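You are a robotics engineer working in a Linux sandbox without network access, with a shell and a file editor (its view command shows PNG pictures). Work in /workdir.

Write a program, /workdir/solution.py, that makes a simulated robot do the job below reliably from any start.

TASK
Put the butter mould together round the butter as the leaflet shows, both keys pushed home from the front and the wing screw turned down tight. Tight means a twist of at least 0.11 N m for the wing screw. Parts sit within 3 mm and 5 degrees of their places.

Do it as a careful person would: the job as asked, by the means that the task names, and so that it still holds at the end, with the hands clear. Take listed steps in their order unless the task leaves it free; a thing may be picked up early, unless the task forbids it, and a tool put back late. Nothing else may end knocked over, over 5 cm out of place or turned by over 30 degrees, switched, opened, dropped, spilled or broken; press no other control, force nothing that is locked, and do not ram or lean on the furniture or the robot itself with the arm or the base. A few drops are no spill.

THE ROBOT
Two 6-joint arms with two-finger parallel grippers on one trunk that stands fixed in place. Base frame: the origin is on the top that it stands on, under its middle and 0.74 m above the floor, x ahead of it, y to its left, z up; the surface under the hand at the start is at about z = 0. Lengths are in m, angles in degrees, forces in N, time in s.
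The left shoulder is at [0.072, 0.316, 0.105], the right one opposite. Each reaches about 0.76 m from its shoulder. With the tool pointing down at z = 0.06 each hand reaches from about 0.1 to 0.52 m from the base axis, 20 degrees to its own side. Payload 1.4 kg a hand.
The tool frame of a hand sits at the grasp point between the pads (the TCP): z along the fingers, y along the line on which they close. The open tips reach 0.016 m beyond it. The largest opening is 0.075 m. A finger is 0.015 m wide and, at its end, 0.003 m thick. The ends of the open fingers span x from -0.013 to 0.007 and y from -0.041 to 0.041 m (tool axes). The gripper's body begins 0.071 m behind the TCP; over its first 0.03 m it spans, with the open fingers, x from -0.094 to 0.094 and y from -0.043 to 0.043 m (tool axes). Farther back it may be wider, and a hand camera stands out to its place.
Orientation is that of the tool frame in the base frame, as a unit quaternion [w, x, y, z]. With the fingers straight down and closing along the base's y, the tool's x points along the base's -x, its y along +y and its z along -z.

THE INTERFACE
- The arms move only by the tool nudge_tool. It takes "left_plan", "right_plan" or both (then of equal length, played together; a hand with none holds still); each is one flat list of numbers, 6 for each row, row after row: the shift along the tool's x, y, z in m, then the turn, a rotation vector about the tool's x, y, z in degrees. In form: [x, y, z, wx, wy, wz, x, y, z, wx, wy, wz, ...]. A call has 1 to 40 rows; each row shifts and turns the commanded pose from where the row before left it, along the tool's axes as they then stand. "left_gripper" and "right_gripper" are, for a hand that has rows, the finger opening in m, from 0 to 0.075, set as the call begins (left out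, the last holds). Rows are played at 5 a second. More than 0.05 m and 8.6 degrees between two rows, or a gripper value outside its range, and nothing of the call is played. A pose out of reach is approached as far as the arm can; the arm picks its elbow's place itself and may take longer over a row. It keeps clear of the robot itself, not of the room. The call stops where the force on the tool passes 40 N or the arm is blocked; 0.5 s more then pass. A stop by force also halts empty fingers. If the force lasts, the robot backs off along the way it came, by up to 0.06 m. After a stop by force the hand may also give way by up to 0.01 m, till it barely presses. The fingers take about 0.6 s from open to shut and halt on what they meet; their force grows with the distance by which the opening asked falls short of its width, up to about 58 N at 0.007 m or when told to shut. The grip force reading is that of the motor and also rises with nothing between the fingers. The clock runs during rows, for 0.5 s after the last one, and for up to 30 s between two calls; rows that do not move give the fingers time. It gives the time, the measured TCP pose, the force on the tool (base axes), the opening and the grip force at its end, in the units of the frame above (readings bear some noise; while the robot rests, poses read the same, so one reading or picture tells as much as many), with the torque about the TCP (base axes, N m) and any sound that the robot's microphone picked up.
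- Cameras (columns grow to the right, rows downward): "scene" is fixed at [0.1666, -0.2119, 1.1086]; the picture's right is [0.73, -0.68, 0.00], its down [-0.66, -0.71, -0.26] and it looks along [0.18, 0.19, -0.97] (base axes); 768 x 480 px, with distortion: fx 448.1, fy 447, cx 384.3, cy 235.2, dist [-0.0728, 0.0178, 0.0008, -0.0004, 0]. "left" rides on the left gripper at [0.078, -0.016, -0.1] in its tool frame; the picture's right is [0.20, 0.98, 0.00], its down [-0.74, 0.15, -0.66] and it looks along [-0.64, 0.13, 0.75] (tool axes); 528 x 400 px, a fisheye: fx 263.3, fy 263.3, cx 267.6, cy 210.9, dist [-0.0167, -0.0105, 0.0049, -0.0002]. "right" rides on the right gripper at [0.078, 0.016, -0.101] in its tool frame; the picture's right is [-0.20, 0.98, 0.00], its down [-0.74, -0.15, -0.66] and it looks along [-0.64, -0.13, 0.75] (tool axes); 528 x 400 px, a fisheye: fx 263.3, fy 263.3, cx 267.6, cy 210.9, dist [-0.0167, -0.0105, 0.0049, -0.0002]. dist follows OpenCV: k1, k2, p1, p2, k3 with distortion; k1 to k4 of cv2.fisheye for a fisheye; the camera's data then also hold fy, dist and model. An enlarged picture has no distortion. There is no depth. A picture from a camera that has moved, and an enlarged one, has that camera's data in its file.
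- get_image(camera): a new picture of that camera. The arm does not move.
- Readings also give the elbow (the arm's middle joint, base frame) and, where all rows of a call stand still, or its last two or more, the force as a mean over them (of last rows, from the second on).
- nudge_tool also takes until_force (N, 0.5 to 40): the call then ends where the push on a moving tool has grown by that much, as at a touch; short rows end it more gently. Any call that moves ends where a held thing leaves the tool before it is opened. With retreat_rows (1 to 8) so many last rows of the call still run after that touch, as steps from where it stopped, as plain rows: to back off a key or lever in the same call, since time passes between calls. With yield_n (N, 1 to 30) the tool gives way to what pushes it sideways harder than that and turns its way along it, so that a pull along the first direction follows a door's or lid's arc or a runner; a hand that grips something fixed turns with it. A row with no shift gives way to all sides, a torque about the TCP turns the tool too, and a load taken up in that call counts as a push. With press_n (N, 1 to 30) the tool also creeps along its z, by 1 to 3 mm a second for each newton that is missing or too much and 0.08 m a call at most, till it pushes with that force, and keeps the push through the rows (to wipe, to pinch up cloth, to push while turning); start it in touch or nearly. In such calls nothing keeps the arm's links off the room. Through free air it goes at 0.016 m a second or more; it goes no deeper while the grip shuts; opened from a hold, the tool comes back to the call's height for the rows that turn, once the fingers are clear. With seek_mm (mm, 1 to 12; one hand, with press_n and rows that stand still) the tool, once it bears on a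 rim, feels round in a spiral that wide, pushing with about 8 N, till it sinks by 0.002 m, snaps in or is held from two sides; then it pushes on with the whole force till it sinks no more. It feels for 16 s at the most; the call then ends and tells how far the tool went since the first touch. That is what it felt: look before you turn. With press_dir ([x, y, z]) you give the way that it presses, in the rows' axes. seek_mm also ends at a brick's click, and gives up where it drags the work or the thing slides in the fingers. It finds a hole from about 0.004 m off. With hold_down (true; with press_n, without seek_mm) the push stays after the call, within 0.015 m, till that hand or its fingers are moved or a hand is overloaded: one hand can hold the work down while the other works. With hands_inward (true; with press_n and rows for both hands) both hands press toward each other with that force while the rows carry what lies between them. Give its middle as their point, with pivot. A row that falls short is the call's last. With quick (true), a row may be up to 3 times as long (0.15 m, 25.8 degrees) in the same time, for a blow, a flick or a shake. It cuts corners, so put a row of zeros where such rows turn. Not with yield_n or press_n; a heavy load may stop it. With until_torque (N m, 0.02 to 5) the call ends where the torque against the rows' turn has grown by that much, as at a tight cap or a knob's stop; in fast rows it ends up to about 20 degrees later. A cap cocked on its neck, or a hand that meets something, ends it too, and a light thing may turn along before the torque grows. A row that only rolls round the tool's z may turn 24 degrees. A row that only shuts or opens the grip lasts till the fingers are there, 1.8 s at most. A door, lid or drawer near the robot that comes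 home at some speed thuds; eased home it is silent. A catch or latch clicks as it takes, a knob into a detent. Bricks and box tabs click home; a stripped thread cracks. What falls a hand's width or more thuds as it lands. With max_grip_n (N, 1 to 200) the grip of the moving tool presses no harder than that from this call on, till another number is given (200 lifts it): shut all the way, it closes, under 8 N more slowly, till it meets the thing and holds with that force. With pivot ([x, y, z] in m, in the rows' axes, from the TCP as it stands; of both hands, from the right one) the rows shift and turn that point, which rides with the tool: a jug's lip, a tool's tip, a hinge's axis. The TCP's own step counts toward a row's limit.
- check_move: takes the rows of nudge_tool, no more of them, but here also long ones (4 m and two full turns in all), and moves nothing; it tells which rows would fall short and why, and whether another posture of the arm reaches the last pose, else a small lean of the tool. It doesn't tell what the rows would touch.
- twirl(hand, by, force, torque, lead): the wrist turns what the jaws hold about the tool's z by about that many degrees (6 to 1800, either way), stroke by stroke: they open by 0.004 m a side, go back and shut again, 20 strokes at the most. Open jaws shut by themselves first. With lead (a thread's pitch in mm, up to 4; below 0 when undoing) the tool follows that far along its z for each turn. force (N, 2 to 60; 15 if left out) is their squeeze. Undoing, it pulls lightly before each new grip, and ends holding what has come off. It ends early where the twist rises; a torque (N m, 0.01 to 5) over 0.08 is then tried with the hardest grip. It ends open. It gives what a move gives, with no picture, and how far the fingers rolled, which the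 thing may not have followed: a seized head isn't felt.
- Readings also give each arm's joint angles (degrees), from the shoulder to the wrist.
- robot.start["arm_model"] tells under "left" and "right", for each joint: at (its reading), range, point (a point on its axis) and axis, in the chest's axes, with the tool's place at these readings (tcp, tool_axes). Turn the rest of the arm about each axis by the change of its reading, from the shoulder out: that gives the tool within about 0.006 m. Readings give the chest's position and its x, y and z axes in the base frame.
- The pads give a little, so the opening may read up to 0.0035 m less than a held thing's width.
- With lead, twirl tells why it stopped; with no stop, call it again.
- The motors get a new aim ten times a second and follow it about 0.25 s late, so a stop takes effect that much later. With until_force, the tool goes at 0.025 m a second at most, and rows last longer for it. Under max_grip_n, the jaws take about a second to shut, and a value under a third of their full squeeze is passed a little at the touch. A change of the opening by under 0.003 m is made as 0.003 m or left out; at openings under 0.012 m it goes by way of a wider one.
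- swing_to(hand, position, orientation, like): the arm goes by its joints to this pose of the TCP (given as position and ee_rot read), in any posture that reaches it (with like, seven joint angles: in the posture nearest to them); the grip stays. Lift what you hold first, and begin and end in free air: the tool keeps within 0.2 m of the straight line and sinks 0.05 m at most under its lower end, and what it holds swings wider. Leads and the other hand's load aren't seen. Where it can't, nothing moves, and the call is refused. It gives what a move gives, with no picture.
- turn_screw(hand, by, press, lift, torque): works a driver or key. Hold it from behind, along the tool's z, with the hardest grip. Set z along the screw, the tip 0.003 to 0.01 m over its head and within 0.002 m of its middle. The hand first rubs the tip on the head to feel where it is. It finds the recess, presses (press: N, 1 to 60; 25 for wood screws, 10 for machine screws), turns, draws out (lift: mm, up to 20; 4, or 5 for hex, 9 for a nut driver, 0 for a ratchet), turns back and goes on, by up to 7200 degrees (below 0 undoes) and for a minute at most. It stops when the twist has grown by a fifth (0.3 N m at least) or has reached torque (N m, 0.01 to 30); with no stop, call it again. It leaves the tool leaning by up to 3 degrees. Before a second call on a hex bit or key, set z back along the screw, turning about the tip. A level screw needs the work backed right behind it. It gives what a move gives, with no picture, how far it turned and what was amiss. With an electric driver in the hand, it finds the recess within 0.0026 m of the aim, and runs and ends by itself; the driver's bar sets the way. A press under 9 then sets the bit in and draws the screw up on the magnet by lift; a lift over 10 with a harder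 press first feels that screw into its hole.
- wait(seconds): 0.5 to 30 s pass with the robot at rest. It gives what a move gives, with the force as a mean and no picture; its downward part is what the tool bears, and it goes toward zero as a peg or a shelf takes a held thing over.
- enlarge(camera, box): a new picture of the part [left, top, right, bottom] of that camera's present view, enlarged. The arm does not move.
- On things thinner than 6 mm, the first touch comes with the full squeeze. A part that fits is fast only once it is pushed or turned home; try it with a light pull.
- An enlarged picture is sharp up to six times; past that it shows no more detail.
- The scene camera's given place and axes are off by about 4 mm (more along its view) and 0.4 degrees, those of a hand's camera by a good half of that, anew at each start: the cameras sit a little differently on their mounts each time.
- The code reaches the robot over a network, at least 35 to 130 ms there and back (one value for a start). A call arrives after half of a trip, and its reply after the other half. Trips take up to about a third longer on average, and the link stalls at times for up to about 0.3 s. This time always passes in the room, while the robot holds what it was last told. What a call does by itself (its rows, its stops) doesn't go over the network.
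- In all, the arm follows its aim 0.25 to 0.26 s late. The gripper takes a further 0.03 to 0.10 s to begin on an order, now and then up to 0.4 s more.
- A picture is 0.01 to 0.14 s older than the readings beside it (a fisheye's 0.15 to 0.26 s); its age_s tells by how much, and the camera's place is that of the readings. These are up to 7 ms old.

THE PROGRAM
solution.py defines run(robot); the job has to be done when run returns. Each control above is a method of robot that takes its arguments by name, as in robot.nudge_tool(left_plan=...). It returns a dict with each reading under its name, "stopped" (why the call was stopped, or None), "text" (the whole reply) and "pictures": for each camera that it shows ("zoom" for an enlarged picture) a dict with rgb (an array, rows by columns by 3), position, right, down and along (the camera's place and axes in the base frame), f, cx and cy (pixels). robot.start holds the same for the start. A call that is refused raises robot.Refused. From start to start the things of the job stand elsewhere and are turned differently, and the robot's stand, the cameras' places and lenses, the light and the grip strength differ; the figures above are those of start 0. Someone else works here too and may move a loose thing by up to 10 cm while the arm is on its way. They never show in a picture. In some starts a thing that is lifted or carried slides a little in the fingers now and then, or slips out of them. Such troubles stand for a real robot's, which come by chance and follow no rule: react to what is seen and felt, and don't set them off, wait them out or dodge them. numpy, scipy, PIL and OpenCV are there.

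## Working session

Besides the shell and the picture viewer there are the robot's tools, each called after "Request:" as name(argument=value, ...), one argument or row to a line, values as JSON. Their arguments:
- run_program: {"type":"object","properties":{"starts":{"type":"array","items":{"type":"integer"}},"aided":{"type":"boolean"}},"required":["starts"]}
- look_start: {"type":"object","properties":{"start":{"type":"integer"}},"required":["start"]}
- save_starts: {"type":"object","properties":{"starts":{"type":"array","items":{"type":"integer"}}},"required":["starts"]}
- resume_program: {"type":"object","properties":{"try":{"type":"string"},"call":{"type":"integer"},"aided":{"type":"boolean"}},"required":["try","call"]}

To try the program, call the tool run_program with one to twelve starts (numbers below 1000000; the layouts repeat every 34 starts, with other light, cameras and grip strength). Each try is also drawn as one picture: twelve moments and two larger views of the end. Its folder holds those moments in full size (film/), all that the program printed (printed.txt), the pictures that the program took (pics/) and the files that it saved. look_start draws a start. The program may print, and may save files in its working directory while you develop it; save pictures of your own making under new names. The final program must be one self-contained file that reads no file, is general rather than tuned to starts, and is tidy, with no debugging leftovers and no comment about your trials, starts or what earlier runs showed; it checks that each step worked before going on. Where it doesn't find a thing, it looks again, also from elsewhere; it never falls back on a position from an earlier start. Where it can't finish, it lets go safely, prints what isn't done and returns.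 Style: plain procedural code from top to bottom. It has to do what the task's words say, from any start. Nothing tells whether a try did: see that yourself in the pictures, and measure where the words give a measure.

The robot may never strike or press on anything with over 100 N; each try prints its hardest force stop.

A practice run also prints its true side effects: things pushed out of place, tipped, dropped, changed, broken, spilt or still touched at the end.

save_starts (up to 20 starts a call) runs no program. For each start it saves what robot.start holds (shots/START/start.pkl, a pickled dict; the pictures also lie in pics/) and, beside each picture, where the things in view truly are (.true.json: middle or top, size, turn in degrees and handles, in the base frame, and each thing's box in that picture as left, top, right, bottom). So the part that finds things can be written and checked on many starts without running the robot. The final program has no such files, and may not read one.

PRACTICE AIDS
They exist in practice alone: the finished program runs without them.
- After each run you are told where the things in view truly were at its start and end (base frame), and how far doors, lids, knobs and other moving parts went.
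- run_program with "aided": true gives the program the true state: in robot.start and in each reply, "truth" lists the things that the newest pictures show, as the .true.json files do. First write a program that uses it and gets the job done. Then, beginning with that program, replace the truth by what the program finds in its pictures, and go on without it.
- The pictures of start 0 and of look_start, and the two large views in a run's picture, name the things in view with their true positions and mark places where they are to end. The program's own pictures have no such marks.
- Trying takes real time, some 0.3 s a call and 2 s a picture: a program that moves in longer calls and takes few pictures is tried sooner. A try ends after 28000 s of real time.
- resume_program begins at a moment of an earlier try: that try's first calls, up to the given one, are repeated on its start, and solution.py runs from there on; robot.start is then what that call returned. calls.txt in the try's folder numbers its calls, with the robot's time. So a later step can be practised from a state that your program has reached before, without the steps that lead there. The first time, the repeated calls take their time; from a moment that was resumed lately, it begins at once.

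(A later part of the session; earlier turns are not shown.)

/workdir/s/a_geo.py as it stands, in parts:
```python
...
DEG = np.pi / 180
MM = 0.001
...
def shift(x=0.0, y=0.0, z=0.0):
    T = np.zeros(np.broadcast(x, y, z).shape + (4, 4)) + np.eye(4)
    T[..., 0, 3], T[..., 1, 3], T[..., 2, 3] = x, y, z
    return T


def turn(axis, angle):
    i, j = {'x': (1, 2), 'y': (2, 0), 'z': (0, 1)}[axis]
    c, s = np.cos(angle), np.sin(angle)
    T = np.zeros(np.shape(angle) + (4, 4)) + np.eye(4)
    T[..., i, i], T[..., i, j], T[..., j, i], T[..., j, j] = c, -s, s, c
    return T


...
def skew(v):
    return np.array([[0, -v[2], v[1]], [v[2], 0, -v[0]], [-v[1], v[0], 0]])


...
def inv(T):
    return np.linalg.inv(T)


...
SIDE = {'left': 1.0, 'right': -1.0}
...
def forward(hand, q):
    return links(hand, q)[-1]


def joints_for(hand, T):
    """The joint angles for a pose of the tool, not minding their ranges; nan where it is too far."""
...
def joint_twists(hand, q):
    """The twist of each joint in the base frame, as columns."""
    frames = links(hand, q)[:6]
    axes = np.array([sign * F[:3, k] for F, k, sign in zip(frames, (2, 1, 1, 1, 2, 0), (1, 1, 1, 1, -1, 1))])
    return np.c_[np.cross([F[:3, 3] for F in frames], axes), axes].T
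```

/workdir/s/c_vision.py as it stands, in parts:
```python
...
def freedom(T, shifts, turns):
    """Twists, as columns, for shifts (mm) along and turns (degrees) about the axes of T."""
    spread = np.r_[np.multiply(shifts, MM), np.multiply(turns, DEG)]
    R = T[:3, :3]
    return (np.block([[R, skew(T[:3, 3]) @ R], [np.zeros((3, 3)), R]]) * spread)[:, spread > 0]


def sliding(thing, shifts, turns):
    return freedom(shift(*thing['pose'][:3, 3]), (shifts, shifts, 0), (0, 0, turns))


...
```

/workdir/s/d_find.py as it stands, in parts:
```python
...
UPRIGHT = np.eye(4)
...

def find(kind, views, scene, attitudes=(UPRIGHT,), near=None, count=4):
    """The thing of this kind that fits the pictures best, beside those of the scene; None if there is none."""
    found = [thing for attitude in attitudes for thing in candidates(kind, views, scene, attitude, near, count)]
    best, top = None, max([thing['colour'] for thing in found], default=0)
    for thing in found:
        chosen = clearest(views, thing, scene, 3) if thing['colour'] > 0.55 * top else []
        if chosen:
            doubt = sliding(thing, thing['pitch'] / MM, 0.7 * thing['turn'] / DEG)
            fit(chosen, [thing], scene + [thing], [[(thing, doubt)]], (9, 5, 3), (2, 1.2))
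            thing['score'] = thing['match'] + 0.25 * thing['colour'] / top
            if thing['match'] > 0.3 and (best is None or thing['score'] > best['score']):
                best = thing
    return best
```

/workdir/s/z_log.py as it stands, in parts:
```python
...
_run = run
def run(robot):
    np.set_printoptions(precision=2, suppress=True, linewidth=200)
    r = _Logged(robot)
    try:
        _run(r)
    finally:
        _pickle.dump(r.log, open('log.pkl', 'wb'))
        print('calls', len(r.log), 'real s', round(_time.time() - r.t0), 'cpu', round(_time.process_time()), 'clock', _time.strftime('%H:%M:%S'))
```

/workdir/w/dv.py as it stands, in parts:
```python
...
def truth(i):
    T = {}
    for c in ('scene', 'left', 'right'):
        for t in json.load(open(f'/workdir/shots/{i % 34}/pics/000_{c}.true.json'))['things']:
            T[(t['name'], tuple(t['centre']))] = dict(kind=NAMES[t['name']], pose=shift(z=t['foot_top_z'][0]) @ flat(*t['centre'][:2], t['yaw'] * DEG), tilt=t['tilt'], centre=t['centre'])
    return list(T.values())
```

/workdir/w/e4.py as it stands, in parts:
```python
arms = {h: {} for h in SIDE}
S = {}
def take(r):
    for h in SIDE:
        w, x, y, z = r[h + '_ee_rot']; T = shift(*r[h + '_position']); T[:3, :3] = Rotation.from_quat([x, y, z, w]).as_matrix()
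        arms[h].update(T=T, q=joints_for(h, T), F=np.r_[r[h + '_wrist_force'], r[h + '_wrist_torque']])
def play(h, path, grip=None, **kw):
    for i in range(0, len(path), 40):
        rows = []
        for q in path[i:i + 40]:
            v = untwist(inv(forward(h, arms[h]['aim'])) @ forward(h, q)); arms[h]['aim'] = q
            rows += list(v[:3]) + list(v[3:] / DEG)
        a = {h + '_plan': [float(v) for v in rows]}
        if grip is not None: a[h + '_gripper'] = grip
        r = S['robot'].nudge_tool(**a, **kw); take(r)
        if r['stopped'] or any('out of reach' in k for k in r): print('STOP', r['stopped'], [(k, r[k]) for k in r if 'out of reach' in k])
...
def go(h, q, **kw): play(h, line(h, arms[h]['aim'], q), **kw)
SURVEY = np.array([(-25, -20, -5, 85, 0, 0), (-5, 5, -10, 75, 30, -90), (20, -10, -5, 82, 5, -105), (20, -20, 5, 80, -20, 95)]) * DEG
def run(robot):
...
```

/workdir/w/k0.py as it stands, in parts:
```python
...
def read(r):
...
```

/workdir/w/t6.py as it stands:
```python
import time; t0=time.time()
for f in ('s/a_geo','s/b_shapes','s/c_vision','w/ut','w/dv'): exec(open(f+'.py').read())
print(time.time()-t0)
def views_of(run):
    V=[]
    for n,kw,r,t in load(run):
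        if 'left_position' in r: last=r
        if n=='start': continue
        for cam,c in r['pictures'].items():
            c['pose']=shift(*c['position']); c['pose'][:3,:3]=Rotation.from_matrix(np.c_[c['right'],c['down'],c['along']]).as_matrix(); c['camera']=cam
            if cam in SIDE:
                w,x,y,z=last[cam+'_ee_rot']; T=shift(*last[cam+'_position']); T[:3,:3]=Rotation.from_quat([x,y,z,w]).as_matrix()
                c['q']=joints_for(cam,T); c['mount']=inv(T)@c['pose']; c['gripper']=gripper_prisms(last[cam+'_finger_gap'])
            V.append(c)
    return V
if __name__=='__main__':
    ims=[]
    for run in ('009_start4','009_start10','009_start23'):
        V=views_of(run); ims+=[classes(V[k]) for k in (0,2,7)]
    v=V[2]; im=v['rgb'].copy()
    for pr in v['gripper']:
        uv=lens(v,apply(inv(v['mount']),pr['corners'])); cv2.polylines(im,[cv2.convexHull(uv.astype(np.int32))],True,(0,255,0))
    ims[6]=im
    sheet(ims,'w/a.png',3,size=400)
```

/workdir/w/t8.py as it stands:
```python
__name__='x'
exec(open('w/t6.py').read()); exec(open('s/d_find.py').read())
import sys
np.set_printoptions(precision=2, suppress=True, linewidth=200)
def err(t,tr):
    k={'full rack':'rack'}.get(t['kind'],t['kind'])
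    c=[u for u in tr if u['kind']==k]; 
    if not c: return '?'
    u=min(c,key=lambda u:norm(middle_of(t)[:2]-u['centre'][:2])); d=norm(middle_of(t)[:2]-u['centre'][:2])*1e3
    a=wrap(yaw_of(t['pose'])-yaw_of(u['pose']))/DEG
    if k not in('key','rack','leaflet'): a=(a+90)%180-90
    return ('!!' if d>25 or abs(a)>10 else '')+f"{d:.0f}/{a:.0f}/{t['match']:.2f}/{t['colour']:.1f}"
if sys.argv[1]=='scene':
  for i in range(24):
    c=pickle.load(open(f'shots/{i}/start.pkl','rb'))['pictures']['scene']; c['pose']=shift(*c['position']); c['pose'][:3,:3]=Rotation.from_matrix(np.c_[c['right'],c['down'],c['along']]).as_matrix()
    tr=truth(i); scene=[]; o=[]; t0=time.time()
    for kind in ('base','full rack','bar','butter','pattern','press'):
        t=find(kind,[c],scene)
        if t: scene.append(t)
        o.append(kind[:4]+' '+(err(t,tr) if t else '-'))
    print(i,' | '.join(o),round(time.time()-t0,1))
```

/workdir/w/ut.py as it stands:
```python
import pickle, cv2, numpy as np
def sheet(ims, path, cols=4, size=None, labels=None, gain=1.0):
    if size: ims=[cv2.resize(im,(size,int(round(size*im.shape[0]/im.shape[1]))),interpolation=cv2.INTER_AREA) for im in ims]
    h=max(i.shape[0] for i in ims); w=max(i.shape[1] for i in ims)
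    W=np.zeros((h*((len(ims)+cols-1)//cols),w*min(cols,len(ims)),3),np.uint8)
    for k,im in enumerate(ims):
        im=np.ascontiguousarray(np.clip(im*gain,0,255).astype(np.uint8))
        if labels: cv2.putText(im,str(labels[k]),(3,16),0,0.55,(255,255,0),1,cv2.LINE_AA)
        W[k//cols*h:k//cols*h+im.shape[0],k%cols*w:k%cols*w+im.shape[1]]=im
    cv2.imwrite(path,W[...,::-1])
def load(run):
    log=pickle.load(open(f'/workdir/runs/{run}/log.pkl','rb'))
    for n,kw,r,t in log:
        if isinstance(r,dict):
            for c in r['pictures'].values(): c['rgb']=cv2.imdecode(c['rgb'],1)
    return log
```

```bash
cd /workdir && python - <<'EOF'
s=open('s/d_find.py').read()
s=s.replace("def find(kind, views, scene, attitudes=(UPRIGHT,), near=None, count=4):","def find(kind, views, scene, attitudes=(UPRIGHT,), near=None, count=4, lean=0.0):")
s=s.replace("""            doubt = sliding(thing, thing['pitch'] / MM, 0.7 * thing['turn'] / DEG)
""","""            step = thing['pitch'] / MM
            doubt = freedom(shift(*thing['pose'][:3, 3]), (step, step, 4 * lean), (lean, lean, 0.7 * thing['turn'] / DEG))
""")
open('s/d_find.py','w').write(s)
EOF
cat >> w/t8.py <<'EOF'
if sys.argv[1]=='hand':
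  for i in (0,4,10,23):
    V=views_of(f'009_start{i}')[1:]; tr=truth(i)
    for k,c in enumerate(V):
        scene=[]; o=[]; t0=time.time()
        for kind in ('base','full rack','bar','butter','pattern','press'):
            t=find(kind,[c],scene,count=2,lean=3.0)
            if t and t['match']>.66: scene.append(t)
            if t: o.append(kind[:4]+' '+err(t,tr).replace('!!','')+f"/{t['edges']}")
        print(i,k,' | '.join(o),round(time.time()-t0,1))
EOF
python w/t8.py hand
```

```text
0.6629302501678467
0 0 base 26/2/0.87/1.0/382 | full 83/92/0.55/0.5/95 | bar 634/35/0.40/0.5/48 | butt 30/17/0.54/0.6/31 | patt 62/-6/0.56/0.6/20 | pres 81/4/0.68/0.7/30 0.5
0 1 base 15/4/0.88/1.0/341 | bar 41/2/0.89/0.6/86 | butt 22/4/0.72/0.8/43 | patt 50/3/0.77/0.8/48 | pres 317/54/0.65/0.6/46 0.5
0 2 base 19/5/0.86/0.7/296 | full 10/5/0.85/0.9/333 | bar 30/5/0.81/0.8/137 0.3
0 3 base 326/-58/0.38/0.7/369 | full 8/3/0.86/1.1/416 | bar 397/82/0.49/0.5/66 | patt 44/-5/0.73/0.8/20 | pres 542/49/0.45/0.5/44 0.5
0 4 base 16/3/0.83/0.9/201 | full 15/-12/0.62/0.8/161 | bar 19/3/0.76/0.6/35 | butt 9/6/0.85/0.5/43 | patt 7/13/0.50/0.5/18 | pres 14/4/0.87/0.9/64 0.5
0 5 base 491/62/0.43/0.2/173 | full 818/101/0.46/0.2/141 | bar 530/22/0.38/0.3/139 | butt 2/2/0.83/0.9/55 | patt 12/2/0.84/0.6/51 | pres 7/2/0.86/1.3/80 0.5
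0 6 bar 525/23/0.32/0.3/109 | patt 522/56/0.41/0.5/51 | pres 13/2/0.87/1.2/63 0.3
0 7 base 461/57/0.66/0.4/65 | full 834/15/0.62/0.4/86 | bar 55/13/0.70/0.4/25 | patt 543/59/0.52/0.2/55 | pres 15/1/0.82/1.0/49 0.4
4 0 base 14/1/0.86/0.6/392 | full 16/-0/0.86/0.9/368 | bar 734/-1/0.61/0.7/27 | butt 48/21/0.47/0.6/30 | patt 73/0/0.70/1.1/24 | pres 384/-50/0.52/0.9/66 0.5
4 1 base 6/2/0.88/0.9/391 | full 11/1/0.84/0.4/119 | bar 16/1/0.84/0.7/134 | butt 9/-26/0.49/0.8/33 | patt 517/63/0.74/0.2/31 | pres 435/-45/0.64/0.2/12 0.4
4 2 base 10/1/0.79/0.6/190 | full 6/1/0.88/1.2/475 | bar 15/1/0.86/0.5/54 0.3
4 3 base 331/79/0.51/0.6/233 | full 5/-90/0.49/0.8/372 | bar 20/-3/0.85/0.5/55 | butt 33/10/0.45/0.6/6 | patt 673/-65/0.47/0.1/38 | pres 43/5/0.71/0.5/32 0.5
4 4 base 15/3/0.89/0.8/275 | full 25/3/0.85/0.6/179 | bar 745/18/0.43/0.6/50 | butt 8/6/0.78/0.6/58 | patt 8/8/0.77/0.5/55 | pres 462/63/0.61/0.5/47 0.5
4 5 base 4/1/0.85/0.7/193 | bar 3/1/0.85/0.8/97 | butt 4/1/0.74/0.9/46 | patt 7/1/0.83/1.2/55 | pres 365/61/0.50/0.4/40 0.4
4 6 base 660/64/0.46/0.2/281 | full 863/89/0.44/0.3/330 | bar 694/-4/0.44/0.5/103 | butt 7/1/0.78/0.8/59 | patt 7/1/0.81/1.0/41 | pres 485/-83/0.63/0.6/42 0.4
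4 7 base 258/72/0.34/0.2/114 | full 266/7/0.38/0.2/13 | bar 18/1/0.86/0.5/46 | patt 185/-23/0.55/0.4/37 | pres 466/73/0.64/0.7/41 0.4
10 0 base 760/67/0.63/0.5/92 | full 20/-1/0.88/0.9/403 | bar 592/40/0.60/0.6/28 | butt 36/1/0.78/0.5/37 | patt 57/-20/0.46/0.4/33 | pres 37/-1/0.74/0.7/28 0.5
10 1 base 5/-0/0.87/1.1/400 | full 9/96/0.62/0.4/114 | bar 8/-0/0.92/0.8/130 | butt 8/2/0.79/0.8/34 | patt 10/5/0.69/0.6/17 | pres 621/-21/0.60/0.5/58 0.5
10 2 base 5/-0/0.85/0.6/159 | full 4/-1/0.89/1.1/465 | patt 356/-73/0.37/0.5/59 | pres 492/-81/0.40/0.2/66 0.3
10 3 base 308/74/0.43/0.7/256 | full 12/-1/0.86/0.9/322 | bar 307/69/0.45/0.4/45 | patt 30/-22/0.61/0.4/13 | pres 500/88/0.50/0.5/16 0.4
10 4 base 13/1/0.89/0.7/236 | full 21/-0/0.83/0.7/188 | bar 21/1/0.88/0.8/86 | butt 11/3/0.82/0.6/56 | patt 4/-4/0.65/0.4/21 | pres 5/0/0.78/1.1/66 0.5
10 5 base 9/1/0.85/0.8/338 | bar 10/1/0.80/0.6/104 | butt 4/1/0.78/1.1/56 | patt 7/1/0.73/0.7/38 | pres 2/0/0.79/1.1/60 0.4
10 6 base 550/18/0.45/0.2/189 | full 775/28/0.45/0.3/185 | bar 385/14/0.50/0.5/66 | butt 14/-0/0.73/0.7/39 | patt 14/1/0.82/0.5/57 | pres 12/1/0.86/1.2/71 0.4
10 7 base 25/1/0.81/0.7/104 | full 700/15/0.56/0.3/96 | bar 254/-43/0.54/0.6/28 | patt 471/49/0.35/0.4/55 | pres 16/-0/0.78/1.0/62 0.4
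23 0 base 7/-2/0.85/0.7/257 | full 16/-92/0.50/0.9/390 | bar 4/-0/0.87/0.6/65 | butt 11/1/0.73/0.6/28 | patt 524/-78/0.66/0.6/19 | pres 682/11/0.63/0.5/63 0.5
23 1 base 5/-1/0.83/0.6/145 | full 7/-1/0.85/1.0/442 | bar 10/-1/0.83/0.8/83 | patt 1020/-10/0.36/0.2/13 | pres 1142/6/0.50/0.2/17 0.4
23 2 base 308/-83/0.47/0.5/296 | full 11/-2/0.88/0.7/340 | bar 728/-46/0.40/0.1/86 | patt 1066/-13/0.33/0.3/36 | pres 1107/14/0.33/0.1/55 0.5
23 3 base 223/-31/0.37/0.3/77 | full 17/172/0.56/0.5/33 | bar 51/12/0.47/0.5/34 | patt 1062/-34/0.57/0.3/55 | pres 689/4/0.50/0.5/30 0.4
23 4 base 1/3/0.91/0.9/384 | full 13/2/0.89/0.9/292 | bar 609/-83/0.50/0.6/53 | butt 25/72/0.44/0.5/59 | patt 962/-31/0.59/0.4/13 | pres 13/3/0.78/1.0/50 0.6
23 5 base 1/1/0.88/0.9/377 | full 6/1/0.88/0.8/273 | bar 5/1/0.90/1.0/146 | patt 10/1/0.80/1.1/34 | pres 200/-47/0.56/0.3/30 0.4
23 6 base 13/2/0.87/0.7/243 | full 663/56/0.48/0.2/345 | bar 17/0/0.90/0.7/118 | butt 11/1/0.82/1.1/58 | patt 516/-72/0.50/0.5/43 | pres 8/2/0.83/1.2/67 0.5
23 7 base 21/-24/0.53/0.4/74 | full 30/17/0.50/0.5/25 | bar 273/53/0.59/0.4/14 | butt 10/5/0.76/0.4/27 | patt 11/1/0.83/0.7/61 | pres 16/1/0.78/1.1/60 0.4
```

```bash
cd /workdir && sed -i 's/untwist(/step_of(/' w/e4.py && python - <<'EOF'
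s=open('w/e4.py').read()
s=s[:s.index('SURVEY =')]+'''
def run(robot):
    S['robot'] = robot; take(robot.start)
    for h in SIDE: arms[h]['aim'] = arms[h]['q']
    h = 'right'
    q = arms[h]['q'].copy(); q[1:4] = np.array([-15, -5, 80]) * DEG
    go(h, q)
    rng = np.random.default_rng(0)
    for yaw, tilt in ((80, 0), (0, 10)):
        G = shift(0.06, -0.3) @ turn('z', 0.3) @ shift(0.3, 0, 0.12) @ turn('z', yaw * DEG) @ turn('y', np.pi - tilt * DEG)
        q0 = joints_for(h, G); print('q0', q0 / DEG); go(h, q0)
        down = np.sign(q0 - joints_for(h, shift(z=0.01) @ G)); down[[0, 4, 5]] = 1
        print('down', (q0 - joints_for(h, shift(z=0.01) @ G)) / DEG)
        for name, prof in (('A', [2, 1, 0]), ('B', [2, 1.2, .8, .5, .3, .15, .05, 0]), ('C', [2, 1.6, 1.4, 1.2, 1, .8, .6, .4, .2, 0]), ('D', [2, -1.2, 1, -.9, .8, -.7, .6, -.5, .4, -.3, .2, -.1, 0])):
            E = []
            for k in range(5):
                q = q0 + rng.normal(size=6) * 0.2 * DEG
                prof2 = [prof[0] / 2, prof[0]] + prof
                play(h, [q - down * p * DEG * (0.7 if name == 'D' else 1) for p in prof2])
                E.append(np.r_[(arms[h]['q'] - q) / DEG, (arms[h]['T'] - forward(h, q))[:3, 3] / MM])
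            print(name, np.mean(E, 0), np.std(E, 0, ddof=1))
        # slow creep down
        q = arms[h]['aim']; E = []
        for k in range(1, 13):
            play(h, [joints_for(h, shift(z=-0.001 * k) @ forward(h, q))]); E.append((arms[h]['T'] - forward(h, q))[:3, 3] / MM)
        print(np.round(E, 1).T)
'''
open('w/e5.py','w').write(s)
EOF
cat s/a_geo.py w/e5.py s/z_log.py > solution.py
```

```text
(no output)
```

Request:
run_program(
  starts=[18,22],
)

```text
start 18: the program ran to its end; ended at 132 s after 67 calls; force stops 0; side effects: none; picture: runs/010_start18/film.png
truly, at the start (base frame, m): mould base middle [0.497, 0.334, 0.078], turned -2.0 degrees; pattern block middle [0.214, 0.036, 0.006], turned 109.0 degrees; block of butter middle [0.377, 0.047, 0.021], turned -80.0 degrees; pressing block middle [0.405, -0.109, 0.017], turned -173.0 degrees; long side middle [0.292, 0.525, 0.037], turned -87.0 degrees; end board middle [0.212, 0.521, 0.033], turned -87.0 degrees; wooden key middle [0.255, -0.058, 0.009], turned -96.0 degrees; long side middle [0.332, 0.526, 0.037], turned -87.0 degrees; end board middle [0.252, 0.523, 0.033], turned -87.0 degrees; wooden key middle [0.289, -0.211, 0.009], turned 54.0 degrees; bridge bar middle [0.204, 0.261, 0.008], turned 118.0 degrees; wing screw middle [0.405, 0.195, 0.013], turned 47.0 degrees; butter slab middle [0.377, 0.047, 0.003], turned -80.0 degrees; leaflet middle [0.585, -0.083, 0.133], turned -94.0 degrees; drying block middle [0.293, 0.525, 0.01], turned -87.0 degrees
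truly, at the end (base frame, m): mould base middle [0.497, 0.334, 0.078], turned -2.0 degrees; pattern block middle [0.214, 0.036, 0.006], turned 109.0 degrees; block of butter middle [0.377, 0.047, 0.021], turned -80.0 degrees; pressing block middle [0.405, -0.109, 0.017], turned -173.0 degrees; long side middle [0.292, 0.525, 0.037], turned -87.0 degrees; end board middle [0.212, 0.521, 0.033], turned -87.0 degrees; wooden key middle [0.255, -0.058, 0.009], turned -96.0 degrees; long side middle [0.332, 0.526, 0.037], turned -87.0 degrees; end board middle [0.252, 0.523, 0.033], turned -87.0 degrees; wooden key middle [0.289, -0.211, 0.009], turned 54.0 degrees; bridge bar middle [0.204, 0.261, 0.008], turned 118.0 degrees; wing screw middle [0.405, 0.195, 0.013], turned 47.0 degrees; butter slab middle [0.377, 0.047, 0.003], turned -80.0 degrees; leaflet middle [0.585, -0.083, 0.133], turned -94.0 degrees; drying block middle [0.293, 0.525, 0.01], turned -87.0 degrees
q0 [ 25.21   8.39   6.71  74.9   -0.   -71.98]
down [ 0.    0.01  2.26 -2.27  0.    0.  ]
A [-0.06 -0.51 -0.5   0.44 -0.29 -0.19 -0.01  0.58  4.46] [0.12 0.25 0.2  0.08 0.08 0.14 0.6  0.64 0.73]
B [-0.21 -0.39 -0.39  0.4  -0.39 -0.32 -0.05 -0.06  3.28] [0.12 0.15 0.13 0.09 0.12 0.15 0.52 0.48 0.33]
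C [-0.13 -0.28 -0.73  0.61 -0.45 -0.39  0.39  0.79  4.22] [0.05 0.2  0.28 0.22 0.13 0.06 0.46 0.55 0.79]
D [ 0.22  0.22 -0.44  0.42  0.1   0.1  -0.11  0.91  0.96] [0.07 0.11 0.12 0.16 0.07 0.14 0.92 0.51 0.49]
[[ 0.7  0.8  0.7  0.4  0.6  0.6  1.1  0.5  0.3  0.4  0.4  0.7]
 [ 0.3  0.1  0.1  0.5  0.4  0.3 -0.1  0.5  0.4  0.2  0.   0.4]
 [ 0.7  0.5 -0.8 -1.  -2.8 -2.9 -4.2 -5.3 -6.8 -7.9 -8.  -8.7]]
q0 [17.19  6.39  8.07 65.54  0.    0.  ]
down [ 0.   -0.02  2.29 -2.27  0.    0.  ]
A [-0.18  1.04 -0.93  0.68 -0.34 -0.34  1.39  0.17 -1.02] [0.14 0.14 0.19 0.09 0.07 0.19 0.46 0.7  0.64]
B [-0.15  0.92 -0.88  0.76 -0.37 -0.44  0.78  0.19 -0.64] [0.11 0.14 0.14 0.16 0.12 0.12 0.24 0.34 0.6 ]
C [-0.26  1.26 -1.37  1.02 -0.43 -0.58  2.    0.02 -0.15] [0.17 0.15 0.15 0.1  0.18 0.07 0.53 0.43 0.24]
D [-0.09  0.79 -1.09  0.58  0.    0.05  2.47  0.31  0.91] [0.06 0.16 0.17 0.05 0.06 0.13 0.59 0.43 0.2 ]
[[ 3.   2.9  2.9  2.9  2.5  3.1  3.1  3.2  2.5  2.2  2.9  2.6]
 [-0.1  0.2  0.2  0.3  0.5  0.4  0.5  0.2  0.5 -0.   0.5  0.6]
 [ 0.4  0.5  0.5 -0.1 -1.9 -1.8 -3.3 -4.2 -5.7 -7.4 -7.4 -8.8]]
calls 68 real s 91 cpu 1 clock 13:52:22

start 22: the program ran to its end; ended at 137 s after 67 calls; force stops 0; side effects: none; picture: runs/010_start22/film.png
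truly, at the start (base frame, m): mould base middle [0.517, 0.242, 0.078], turned 1.0 degrees; pattern block middle [0.187, 0.233, 0.006], turned -52.0 degrees; block of butter middle [0.396, -0.098, 0.021], turned -87.0 degrees; pressing block middle [0.539, 0.063, 0.017], turned 92.0 degrees; long side middle [0.311, 0.429, 0.037], turned -89.0 degrees; end board middle [0.231, 0.428, 0.033], turned -89.0 degrees; wooden key middle [0.262, -0.031, 0.009], turned 132.0 degrees; long side middle [0.351, 0.43, 0.037], turned -89.0 degrees; end board middle [0.271, 0.429, 0.033], turned -89.0 degrees; wooden key middle [0.22, -0.166, 0.009], turned 83.0 degrees; bridge bar middle [0.245, 0.09, 0.008], turned -166.0 degrees; wing screw middle [0.442, 0.103, 0.013], turned 110.0 degrees; drying block middle [0.312, 0.429, 0.01], turned -89.0 degrees; butter slab middle [0.396, -0.098, 0.003], turned -87.0 degrees; leaflet middle [0.708, -0.159, 0.133], turned -90.0 degrees
truly, at the end (base frame, m): mould base middle [0.517, 0.242, 0.078], turned 1.0 degrees; pattern block middle [0.187, 0.233, 0.006], turned -52.0 degrees; block of butter middle [0.396, -0.098, 0.021], turned -87.0 degrees; pressing block middle [0.539, 0.063, 0.017], turned 92.0 degrees; long side middle [0.311, 0.429, 0.037], turned -89.0 degrees; end board middle [0.231, 0.428, 0.033], turned -89.0 degrees; wooden key middle [0.262, -0.031, 0.009], turned 132.0 degrees; long side middle [0.351, 0.43, 0.037], turned -89.0 degrees; end board middle [0.271, 0.429, 0.033], turned -89.0 degrees; wooden key middle [0.22, -0.166, 0.009], turned 83.0 degrees; bridge bar middle [0.245, 0.09, 0.008], turned -166.0 degrees; wing screw middle [0.442, 0.103, 0.013], turned 110.0 degrees; butter slab middle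 [0.396, -0.098, 0.003], turned -87.0 degrees; drying block middle [0.312, 0.429, 0.01], turned -89.0 degrees; leaflet middle [0.708, -0.159, 0.133], turned -90.0 degrees
q0 [ 25.21   8.39   6.71  74.9   -0.   -71.98]
down [ 0.    0.01  2.26 -2.27  0.    0.  ]
A [-0.11 -0.74 -0.31  0.36 -0.35 -0.31 -0.39  0.24  4.74] [0.14 0.16 0.24 0.26 0.14 0.15 0.29 0.33 0.65]
B [-0.29 -0.6  -0.31  0.39 -0.61 -0.57 -0.31  0.02  3.82] [0.17 0.05 0.07 0.11 0.2  0.23 0.26 0.29 0.37]
C [-0.17 -0.57 -0.47  0.41 -0.53 -0.5   0.09  0.61  4.42] [0.11 0.14 0.23 0.18 0.09 0.16 0.25 0.56 0.6 ]
D [ 0.08  0.07 -0.26  0.2  -0.04  0.04  0.09  0.61  0.8 ] [0.07 0.14 0.1  0.1  0.06 0.14 0.12 0.48 0.49]
[[ 0.3  0.3  0.6  0.2  0.2  0.1  0.4  0.1  0.2  0.7  0.1  0.2]
 [ 0.4  0.6  0.5  0.5 -0.2 -0.3  0.5  0.4  0.5  0.4  0.3  0.5]
 [ 0.2  0.1 -0.  -0.7 -2.7 -2.7 -3.9 -4.4 -5.  -6.3 -7.8 -8.1]]
q0 [17.19  6.39  8.07 65.54  0.    0.  ]
down [ 0.   -0.02  2.29 -2.27  0.    0.  ]
A [-0.27  0.83 -0.57  0.59 -0.53 -0.53  0.21 -0.25 -1.56] [0.15 0.32 0.31 0.17 0.19 0.19 0.68 0.55 0.72]
B [-0.23  1.1  -0.94  0.95 -0.56 -0.67  0.34 -0.03 -1.22] [0.08 0.09 0.09 0.06 0.08 0.16 0.24 0.37 0.09]
C [-0.32  1.23 -1.31  1.05 -0.56 -0.56  1.56 -0.02 -0.29] [0.08 0.15 0.18 0.1  0.08 0.06 0.47 0.2  0.59]
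D [-0.11  0.72 -0.92  0.46 -0.14 -0.04  2.17  0.43  0.51] [0.09 0.03 0.09 0.05 0.12 0.05 0.26 0.32 0.27]
[[ 2.4  2.1  2.   1.7  2.1  2.2  2.   2.1  1.9  2.2  1.9  1.7]
 [ 0.5  0.4  0.2 -0.1  0.4  0.2 -0.1  0.4  0.2  0.4  0.1 -0.1]
 [ 0.9 -0.3 -1.1 -2.3 -2.8 -3.3 -5.  -5.5 -6.5 -6.7 -8.2 -9.8]]
calls 68 real s 93 cpu 1 clock 13:52:21
```

```bash
cd /workdir
cat > w/t9.py <<'EOF'
exec(open('s/a_geo.py').read()); exec(open('w/ut.py').read())
np.set_printoptions(precision=2, suppress=True, linewidth=200)
for run in ('010_start18','010_start22','009_start4','009_start10'):
    log=load(run); h='right'; D=[]
    def TT(r):
        w,x,y,z=r[h+'_ee_rot']; T=shift(*r[h+'_position']); T[:3,:3]=Rotation.from_quat([x,y,z,w]).as_matrix(); return T
    A=TT(log[0][2])
    for n,kw,r,t in log[1:]:
        if h+'_plan' in kw:
            for row in np.reshape(kw[h+'_plan'],(-1,6)):
                d=shift(*row[:3]); d[:3,:3]=Rotation.from_rotvec(row[3:]*DEG).as_matrix(); A=A@d
            T=TT(r); q=joints_for(h,T); F=np.array(r[h+'_wrist_force']); M=np.array(r[h+'_wrist_torque'])+np.cross(T[:3,3],F)
            a=np.radians(r[h+'_joint angles']); s=-SIDE[h]; q2=np.array([s*a[0],a[1],a[3]-np.pi/2,a[4],s*(a[5]-np.pi/2),s*a[6]])
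            D.append(np.r_[joints_for(h,A)-q, joint_twists(h,q).T@np.r_[F,M], (q2-q)/DEG])
    D=np.array(D)
    print(run,len(D),'jointread-ik sd',D[:,12:].std(0))
    for j in range(6):
        p=np.polyfit(D[:,j],D[:,6+j],1); print('  j',j+1,'K %.1f'%p[0],'off %.2f'%p[1],'res %.3f Nm'%np.std(D[:,6+j]-np.polyval(p,D[:,j])),'range',np.ptp(D[:,j])/DEG)
    if run=='010_start22': print(log[-1][2]['text']); print(log[-1][2]['right_ee_rot'])
EOF
python w/t9.py | cut -c1-200 | head -48
```

```text
010_start18 67 jointread-ik sd [0.04 0.06 0.07 0.06 0.06 0.06]
  j 1 K -21.2 off -0.07 res 0.196 Nm range 0.9421047811829284
  j 2 K -3.6 off -0.28 res 0.263 Nm range 2.3025188803687238
  j 3 K -21.4 off -0.21 res 0.638 Nm range 2.053835139604034
  j 4 K 26.8 off 0.06 res 0.477 Nm range 1.2329129041648028
  j 5 K 6.2 off 0.06 res 0.101 Nm range 1.0492312806793154
  j 6 K -3.1 off -0.03 res 0.057 Nm range 1.1145358662879918
010_start22 67 jointread-ik sd [0.05 0.05 0.06 0.06 0.06 0.07]
  j 1 K -26.3 off -0.07 res 0.199 Nm range 0.9788329003839652
  j 2 K -2.4 off -0.30 res 0.287 Nm range 2.313747426921781
  j 3 K -55.9 off 0.03 res 0.590 Nm range 1.7446105879143152
  j 4 K 69.6 off 0.41 res 0.408 Nm range 1.0705117901128924
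  j 5 K 9.9 off 0.04 res 0.109 Nm range 0.9745769801180062
  j 6 K -8.1 off -0.00 res 0.067 Nm range 1.1960163338724064
t: 136.9
left_position: [0.3071, 0.2959, 0.1116]
left_ee_rot: [-0.002, 0.0, 1.0, -0.003]
left_wrist_force: [-0.4, 0.9, 0.5]
left_wrist_torque: [-0.01, 0.0, 0.0]
left_finger_gap: 0.0749
left_gripper_force: 0.0
left_joint angles: [0.6, 4.4, 0.0, 103.1, 72.7, 89.7, 0.7]
left_elbow: [0.0998, 0.2999, 0.3681]
right_position: [0.3504, -0.2105, 0.1129]
right_ee_rot: [0.089, -0.148, 0.985, 0.019]
right_wrist_force: [2.3, 1.7, 1.0]
right_wrist_torque: [-0.04, 0.03, 0.0]
right_finger_gap: 0.0749
right_gripper_force: 0.1
right_joint angles: [16.8, 6.9, 0.0, 99.2, 63.5, 89.3, -0.3]
right_elbow: [0.1091, -0.2852, 0.367]
right joints allow a turn about the tool's z of: [120.0, -120.0]
chest position: [-0.0002, 0.0, 0.1051]
chest axes: [[1.0, 0.0, 0.0], [0.0, 1.0, 0.0], [0.0, 0.0, 1.0]]
[0.089, -0.148, 0.985, 0.019]
009_start4 6 jointread-ik sd [0.06 0.04 0.02 0.06 0.08 0.05]
  j 1 K -38.8 off 0.33 res 0.199 Nm range 0.6663173928310044
  j 2 K 43.1 off 0.07 res 0.350 Nm range 1.010601672610277
  j 3 K -73.7 off 0.14 res 0.679 Nm range 1.920404879927655
  j 4 K 5.2 off -0.09 res 0.559 Nm range 1.3586009450356455
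  j 5 K -0.3 off -0.16 res 0.249 Nm range 1.7207734023608832
  j 6 K 0.9 off -0.01 res 0.120 Nm range 1.127124448220427
009_start10 6 jointread-ik sd [0.03 0.05 0.08 0.1  0.04 0.07]
  j 1 K -32.0 off 0.33 res 0.233 Nm range 1.5085748554519254
  j 2 K 53.6 off 0.51 res 0.297 Nm range 1.3366328978189812
  j 3 K -65.8 off 0.80 res 0.863 Nm range 2.80874406691789
  j 4 K 43.5 off 0.20 res 0.762 Nm range 1.380267825619341
  j 5 K 5.7 off -0.08 res 0.334 Nm range 1.6097019328206017
```

```bash
cd /workdir && cat > w/t9.py <<'EOF'
exec(open('s/a_geo.py').read()); exec(open('w/ut.py').read())
np.set_printoptions(precision=2, suppress=True, linewidth=200)
h='right'
def TT(r):
    w,x,y,z=r[h+'_ee_rot']; T=shift(*r[h+'_position']); T[:3,:3]=Rotation.from_quat([x,y,z,w]).as_matrix(); return T
for run in ('010_start18','010_start22'):
    log=load(run); D=[]; A=TT(log[0][2])
    for n,kw,r,t in log[1:]:
        if h+'_plan' in kw:
            for row in np.reshape(kw[h+'_plan'],(-1,6)):
                d=shift(*row[:3]); d[:3,:3]=Rotation.from_rotvec(row[3:]*DEG).as_matrix(); A=A@d
            T=TT(r); a=np.radians(r[h+'_joint angles']); s=-SIDE[h]; q=np.array([s*a[0],a[1],a[3]-np.pi/2,a[4],s*(a[5]-np.pi/2),s*a[6]])
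            J=joint_twists(h,q); J[:3]-=skew(T[:3,3])@J[3:]
            D.append((joints_for(h,A)-q,J,np.array(r[h+'_wrist_force']),np.array(r[h+'_wrist_torque'])))
    for name,f in (('full',lambda J:np.linalg.inv(J.T)),('pos',lambda J:np.linalg.pinv(J[:3].T)),('damp.05',lambda J:np.linalg.solve(J@J.T+.05**2*np.eye(6),J)),('damp.1',lambda J:np.linalg.solve(J@J.T+.1**2*np.eye(6),J))):
        X=np.vstack([np.c_[-(f(J)*d)[:3],np.eye(3)] for d,J,F,M in D]); Y=np.concatenate([F for d,J,F,M in D])
        k=np.linalg.lstsq(X,Y,rcond=None)[0]; print(run,name,k,np.std(X@k-Y),np.std(Y))
    print(np.std([M for d,J,F,M in D],0))
    for d,J,F,M in D[2:40:6]: print(d/DEG,F,M)
EOF
python w/t9.py
```

```text
010_start18 full [  3.18  43.31 -14.91  30.94 -71.04  23.21   0.93   0.08   0.56] 1.1439621062158425 1.5388092675931748
010_start18 pos [  -7.93   28.93   49.51   22.45  -69.9  -111.06    0.58   -0.13    0.41] 1.3025307740049272 1.5388092675931748
010_start18 damp.05 [  3.39  47.28 -16.3   35.75 -77.14  24.45   0.95   0.09   0.49] 1.1410619096609984 1.5388092675931748
010_start18 damp.1 [  3.9   57.33 -18.9   47.79 -95.04  28.03   1.     0.11   0.34] 1.1389177679384033 1.5388092675931748
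[0.03 0.04 0.04]
[-0.07  0.26  0.84 -0.57  0.19 -0.01] [-1.1  0.1  1.6] [-0.01  0.07  0.05]
[ 0.18  0.26  0.47 -0.5   0.45  0.32] [ 1.7 -0.5  2.2] [0.01 0.05 0.02]
[ 0.11  0.06  0.77 -0.56  0.37  0.4 ] [ 0.2 -1.3  0.9] [0.03 0.03 0.03]
[-0.34 -0.04  0.19 -0.37 -0.12 -0.34] [ 1.2  0.3 -0.1] [0.   0.03 0.  ]
[-0.15 -0.23  0.69 -0.58 -0.23 -0.25] [2.2 1.4 2.5] [-0.02  0.07  0.02]
[-0.05 -0.15  0.86 -0.84 -0.23 -0.15] [-0.4  0.2  1.6] [-0.03  0.07  0.  ]
[ 0.12 -1.06  1.04 -0.77  0.27  0.08] [4.9 0.9 1.1] [0.03 0.   0.05]
010_start22 full [ 10.68  29.29  11.38   1.61 -46.06  22.97   0.53   0.01   0.66] 1.164600106479104 1.6736689615561418
010_start22 pos [ -25.27   17.47   79.66  -29.04 -100.82  -92.64   -0.62   -0.32    0.56] 1.1808089226802674 1.6736689615561418
010_start22 damp.05 [ 11.44  31.92  13.34   2.8  -49.94  24.24   0.5    0.01   0.63] 1.1593721440291802 1.6736689615561418
010_start22 damp.1 [ 13.64  38.66  19.84   6.17 -63.09  27.99   0.45  -0.01   0.54] 1.1502543014873674 1.6736689615561418
[0.03 0.05 0.04]
[ 0.23  0.96  0.34 -0.47  0.39  0.49] [ 2.5 -0.8  2.9] [-0.02  0.12  0.1 ]
[ 0.38  0.66  0.37 -0.5   0.75  0.82] [ 1.2 -1.1  2.1] [0.02 0.07 0.08]
[ 0.21  0.56  0.57 -0.46  0.67  0.6 ] [ 0.7 -0.8  2.3] [0.04 0.09 0.04]
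[ 0.06 -0.04  0.29 -0.27 -0.02 -0.04] [-2.5 -0.2 -0.3] [ 0.01  0.   -0.02]
[ 0.05 -0.03  0.59 -0.58  0.07  0.25] [0.8 0.3 1.2] [-0.04  0.03  0.01]
[-0.05  0.05  0.76 -0.74  0.07  0.15] [0.9 0.6 0.8] [-0.02  0.05  0.01]
[ 0.22 -0.56  0.24 -0.47  0.47  0.68] [4.4 0.9 1.9] [0.02 0.09 0.06]
```

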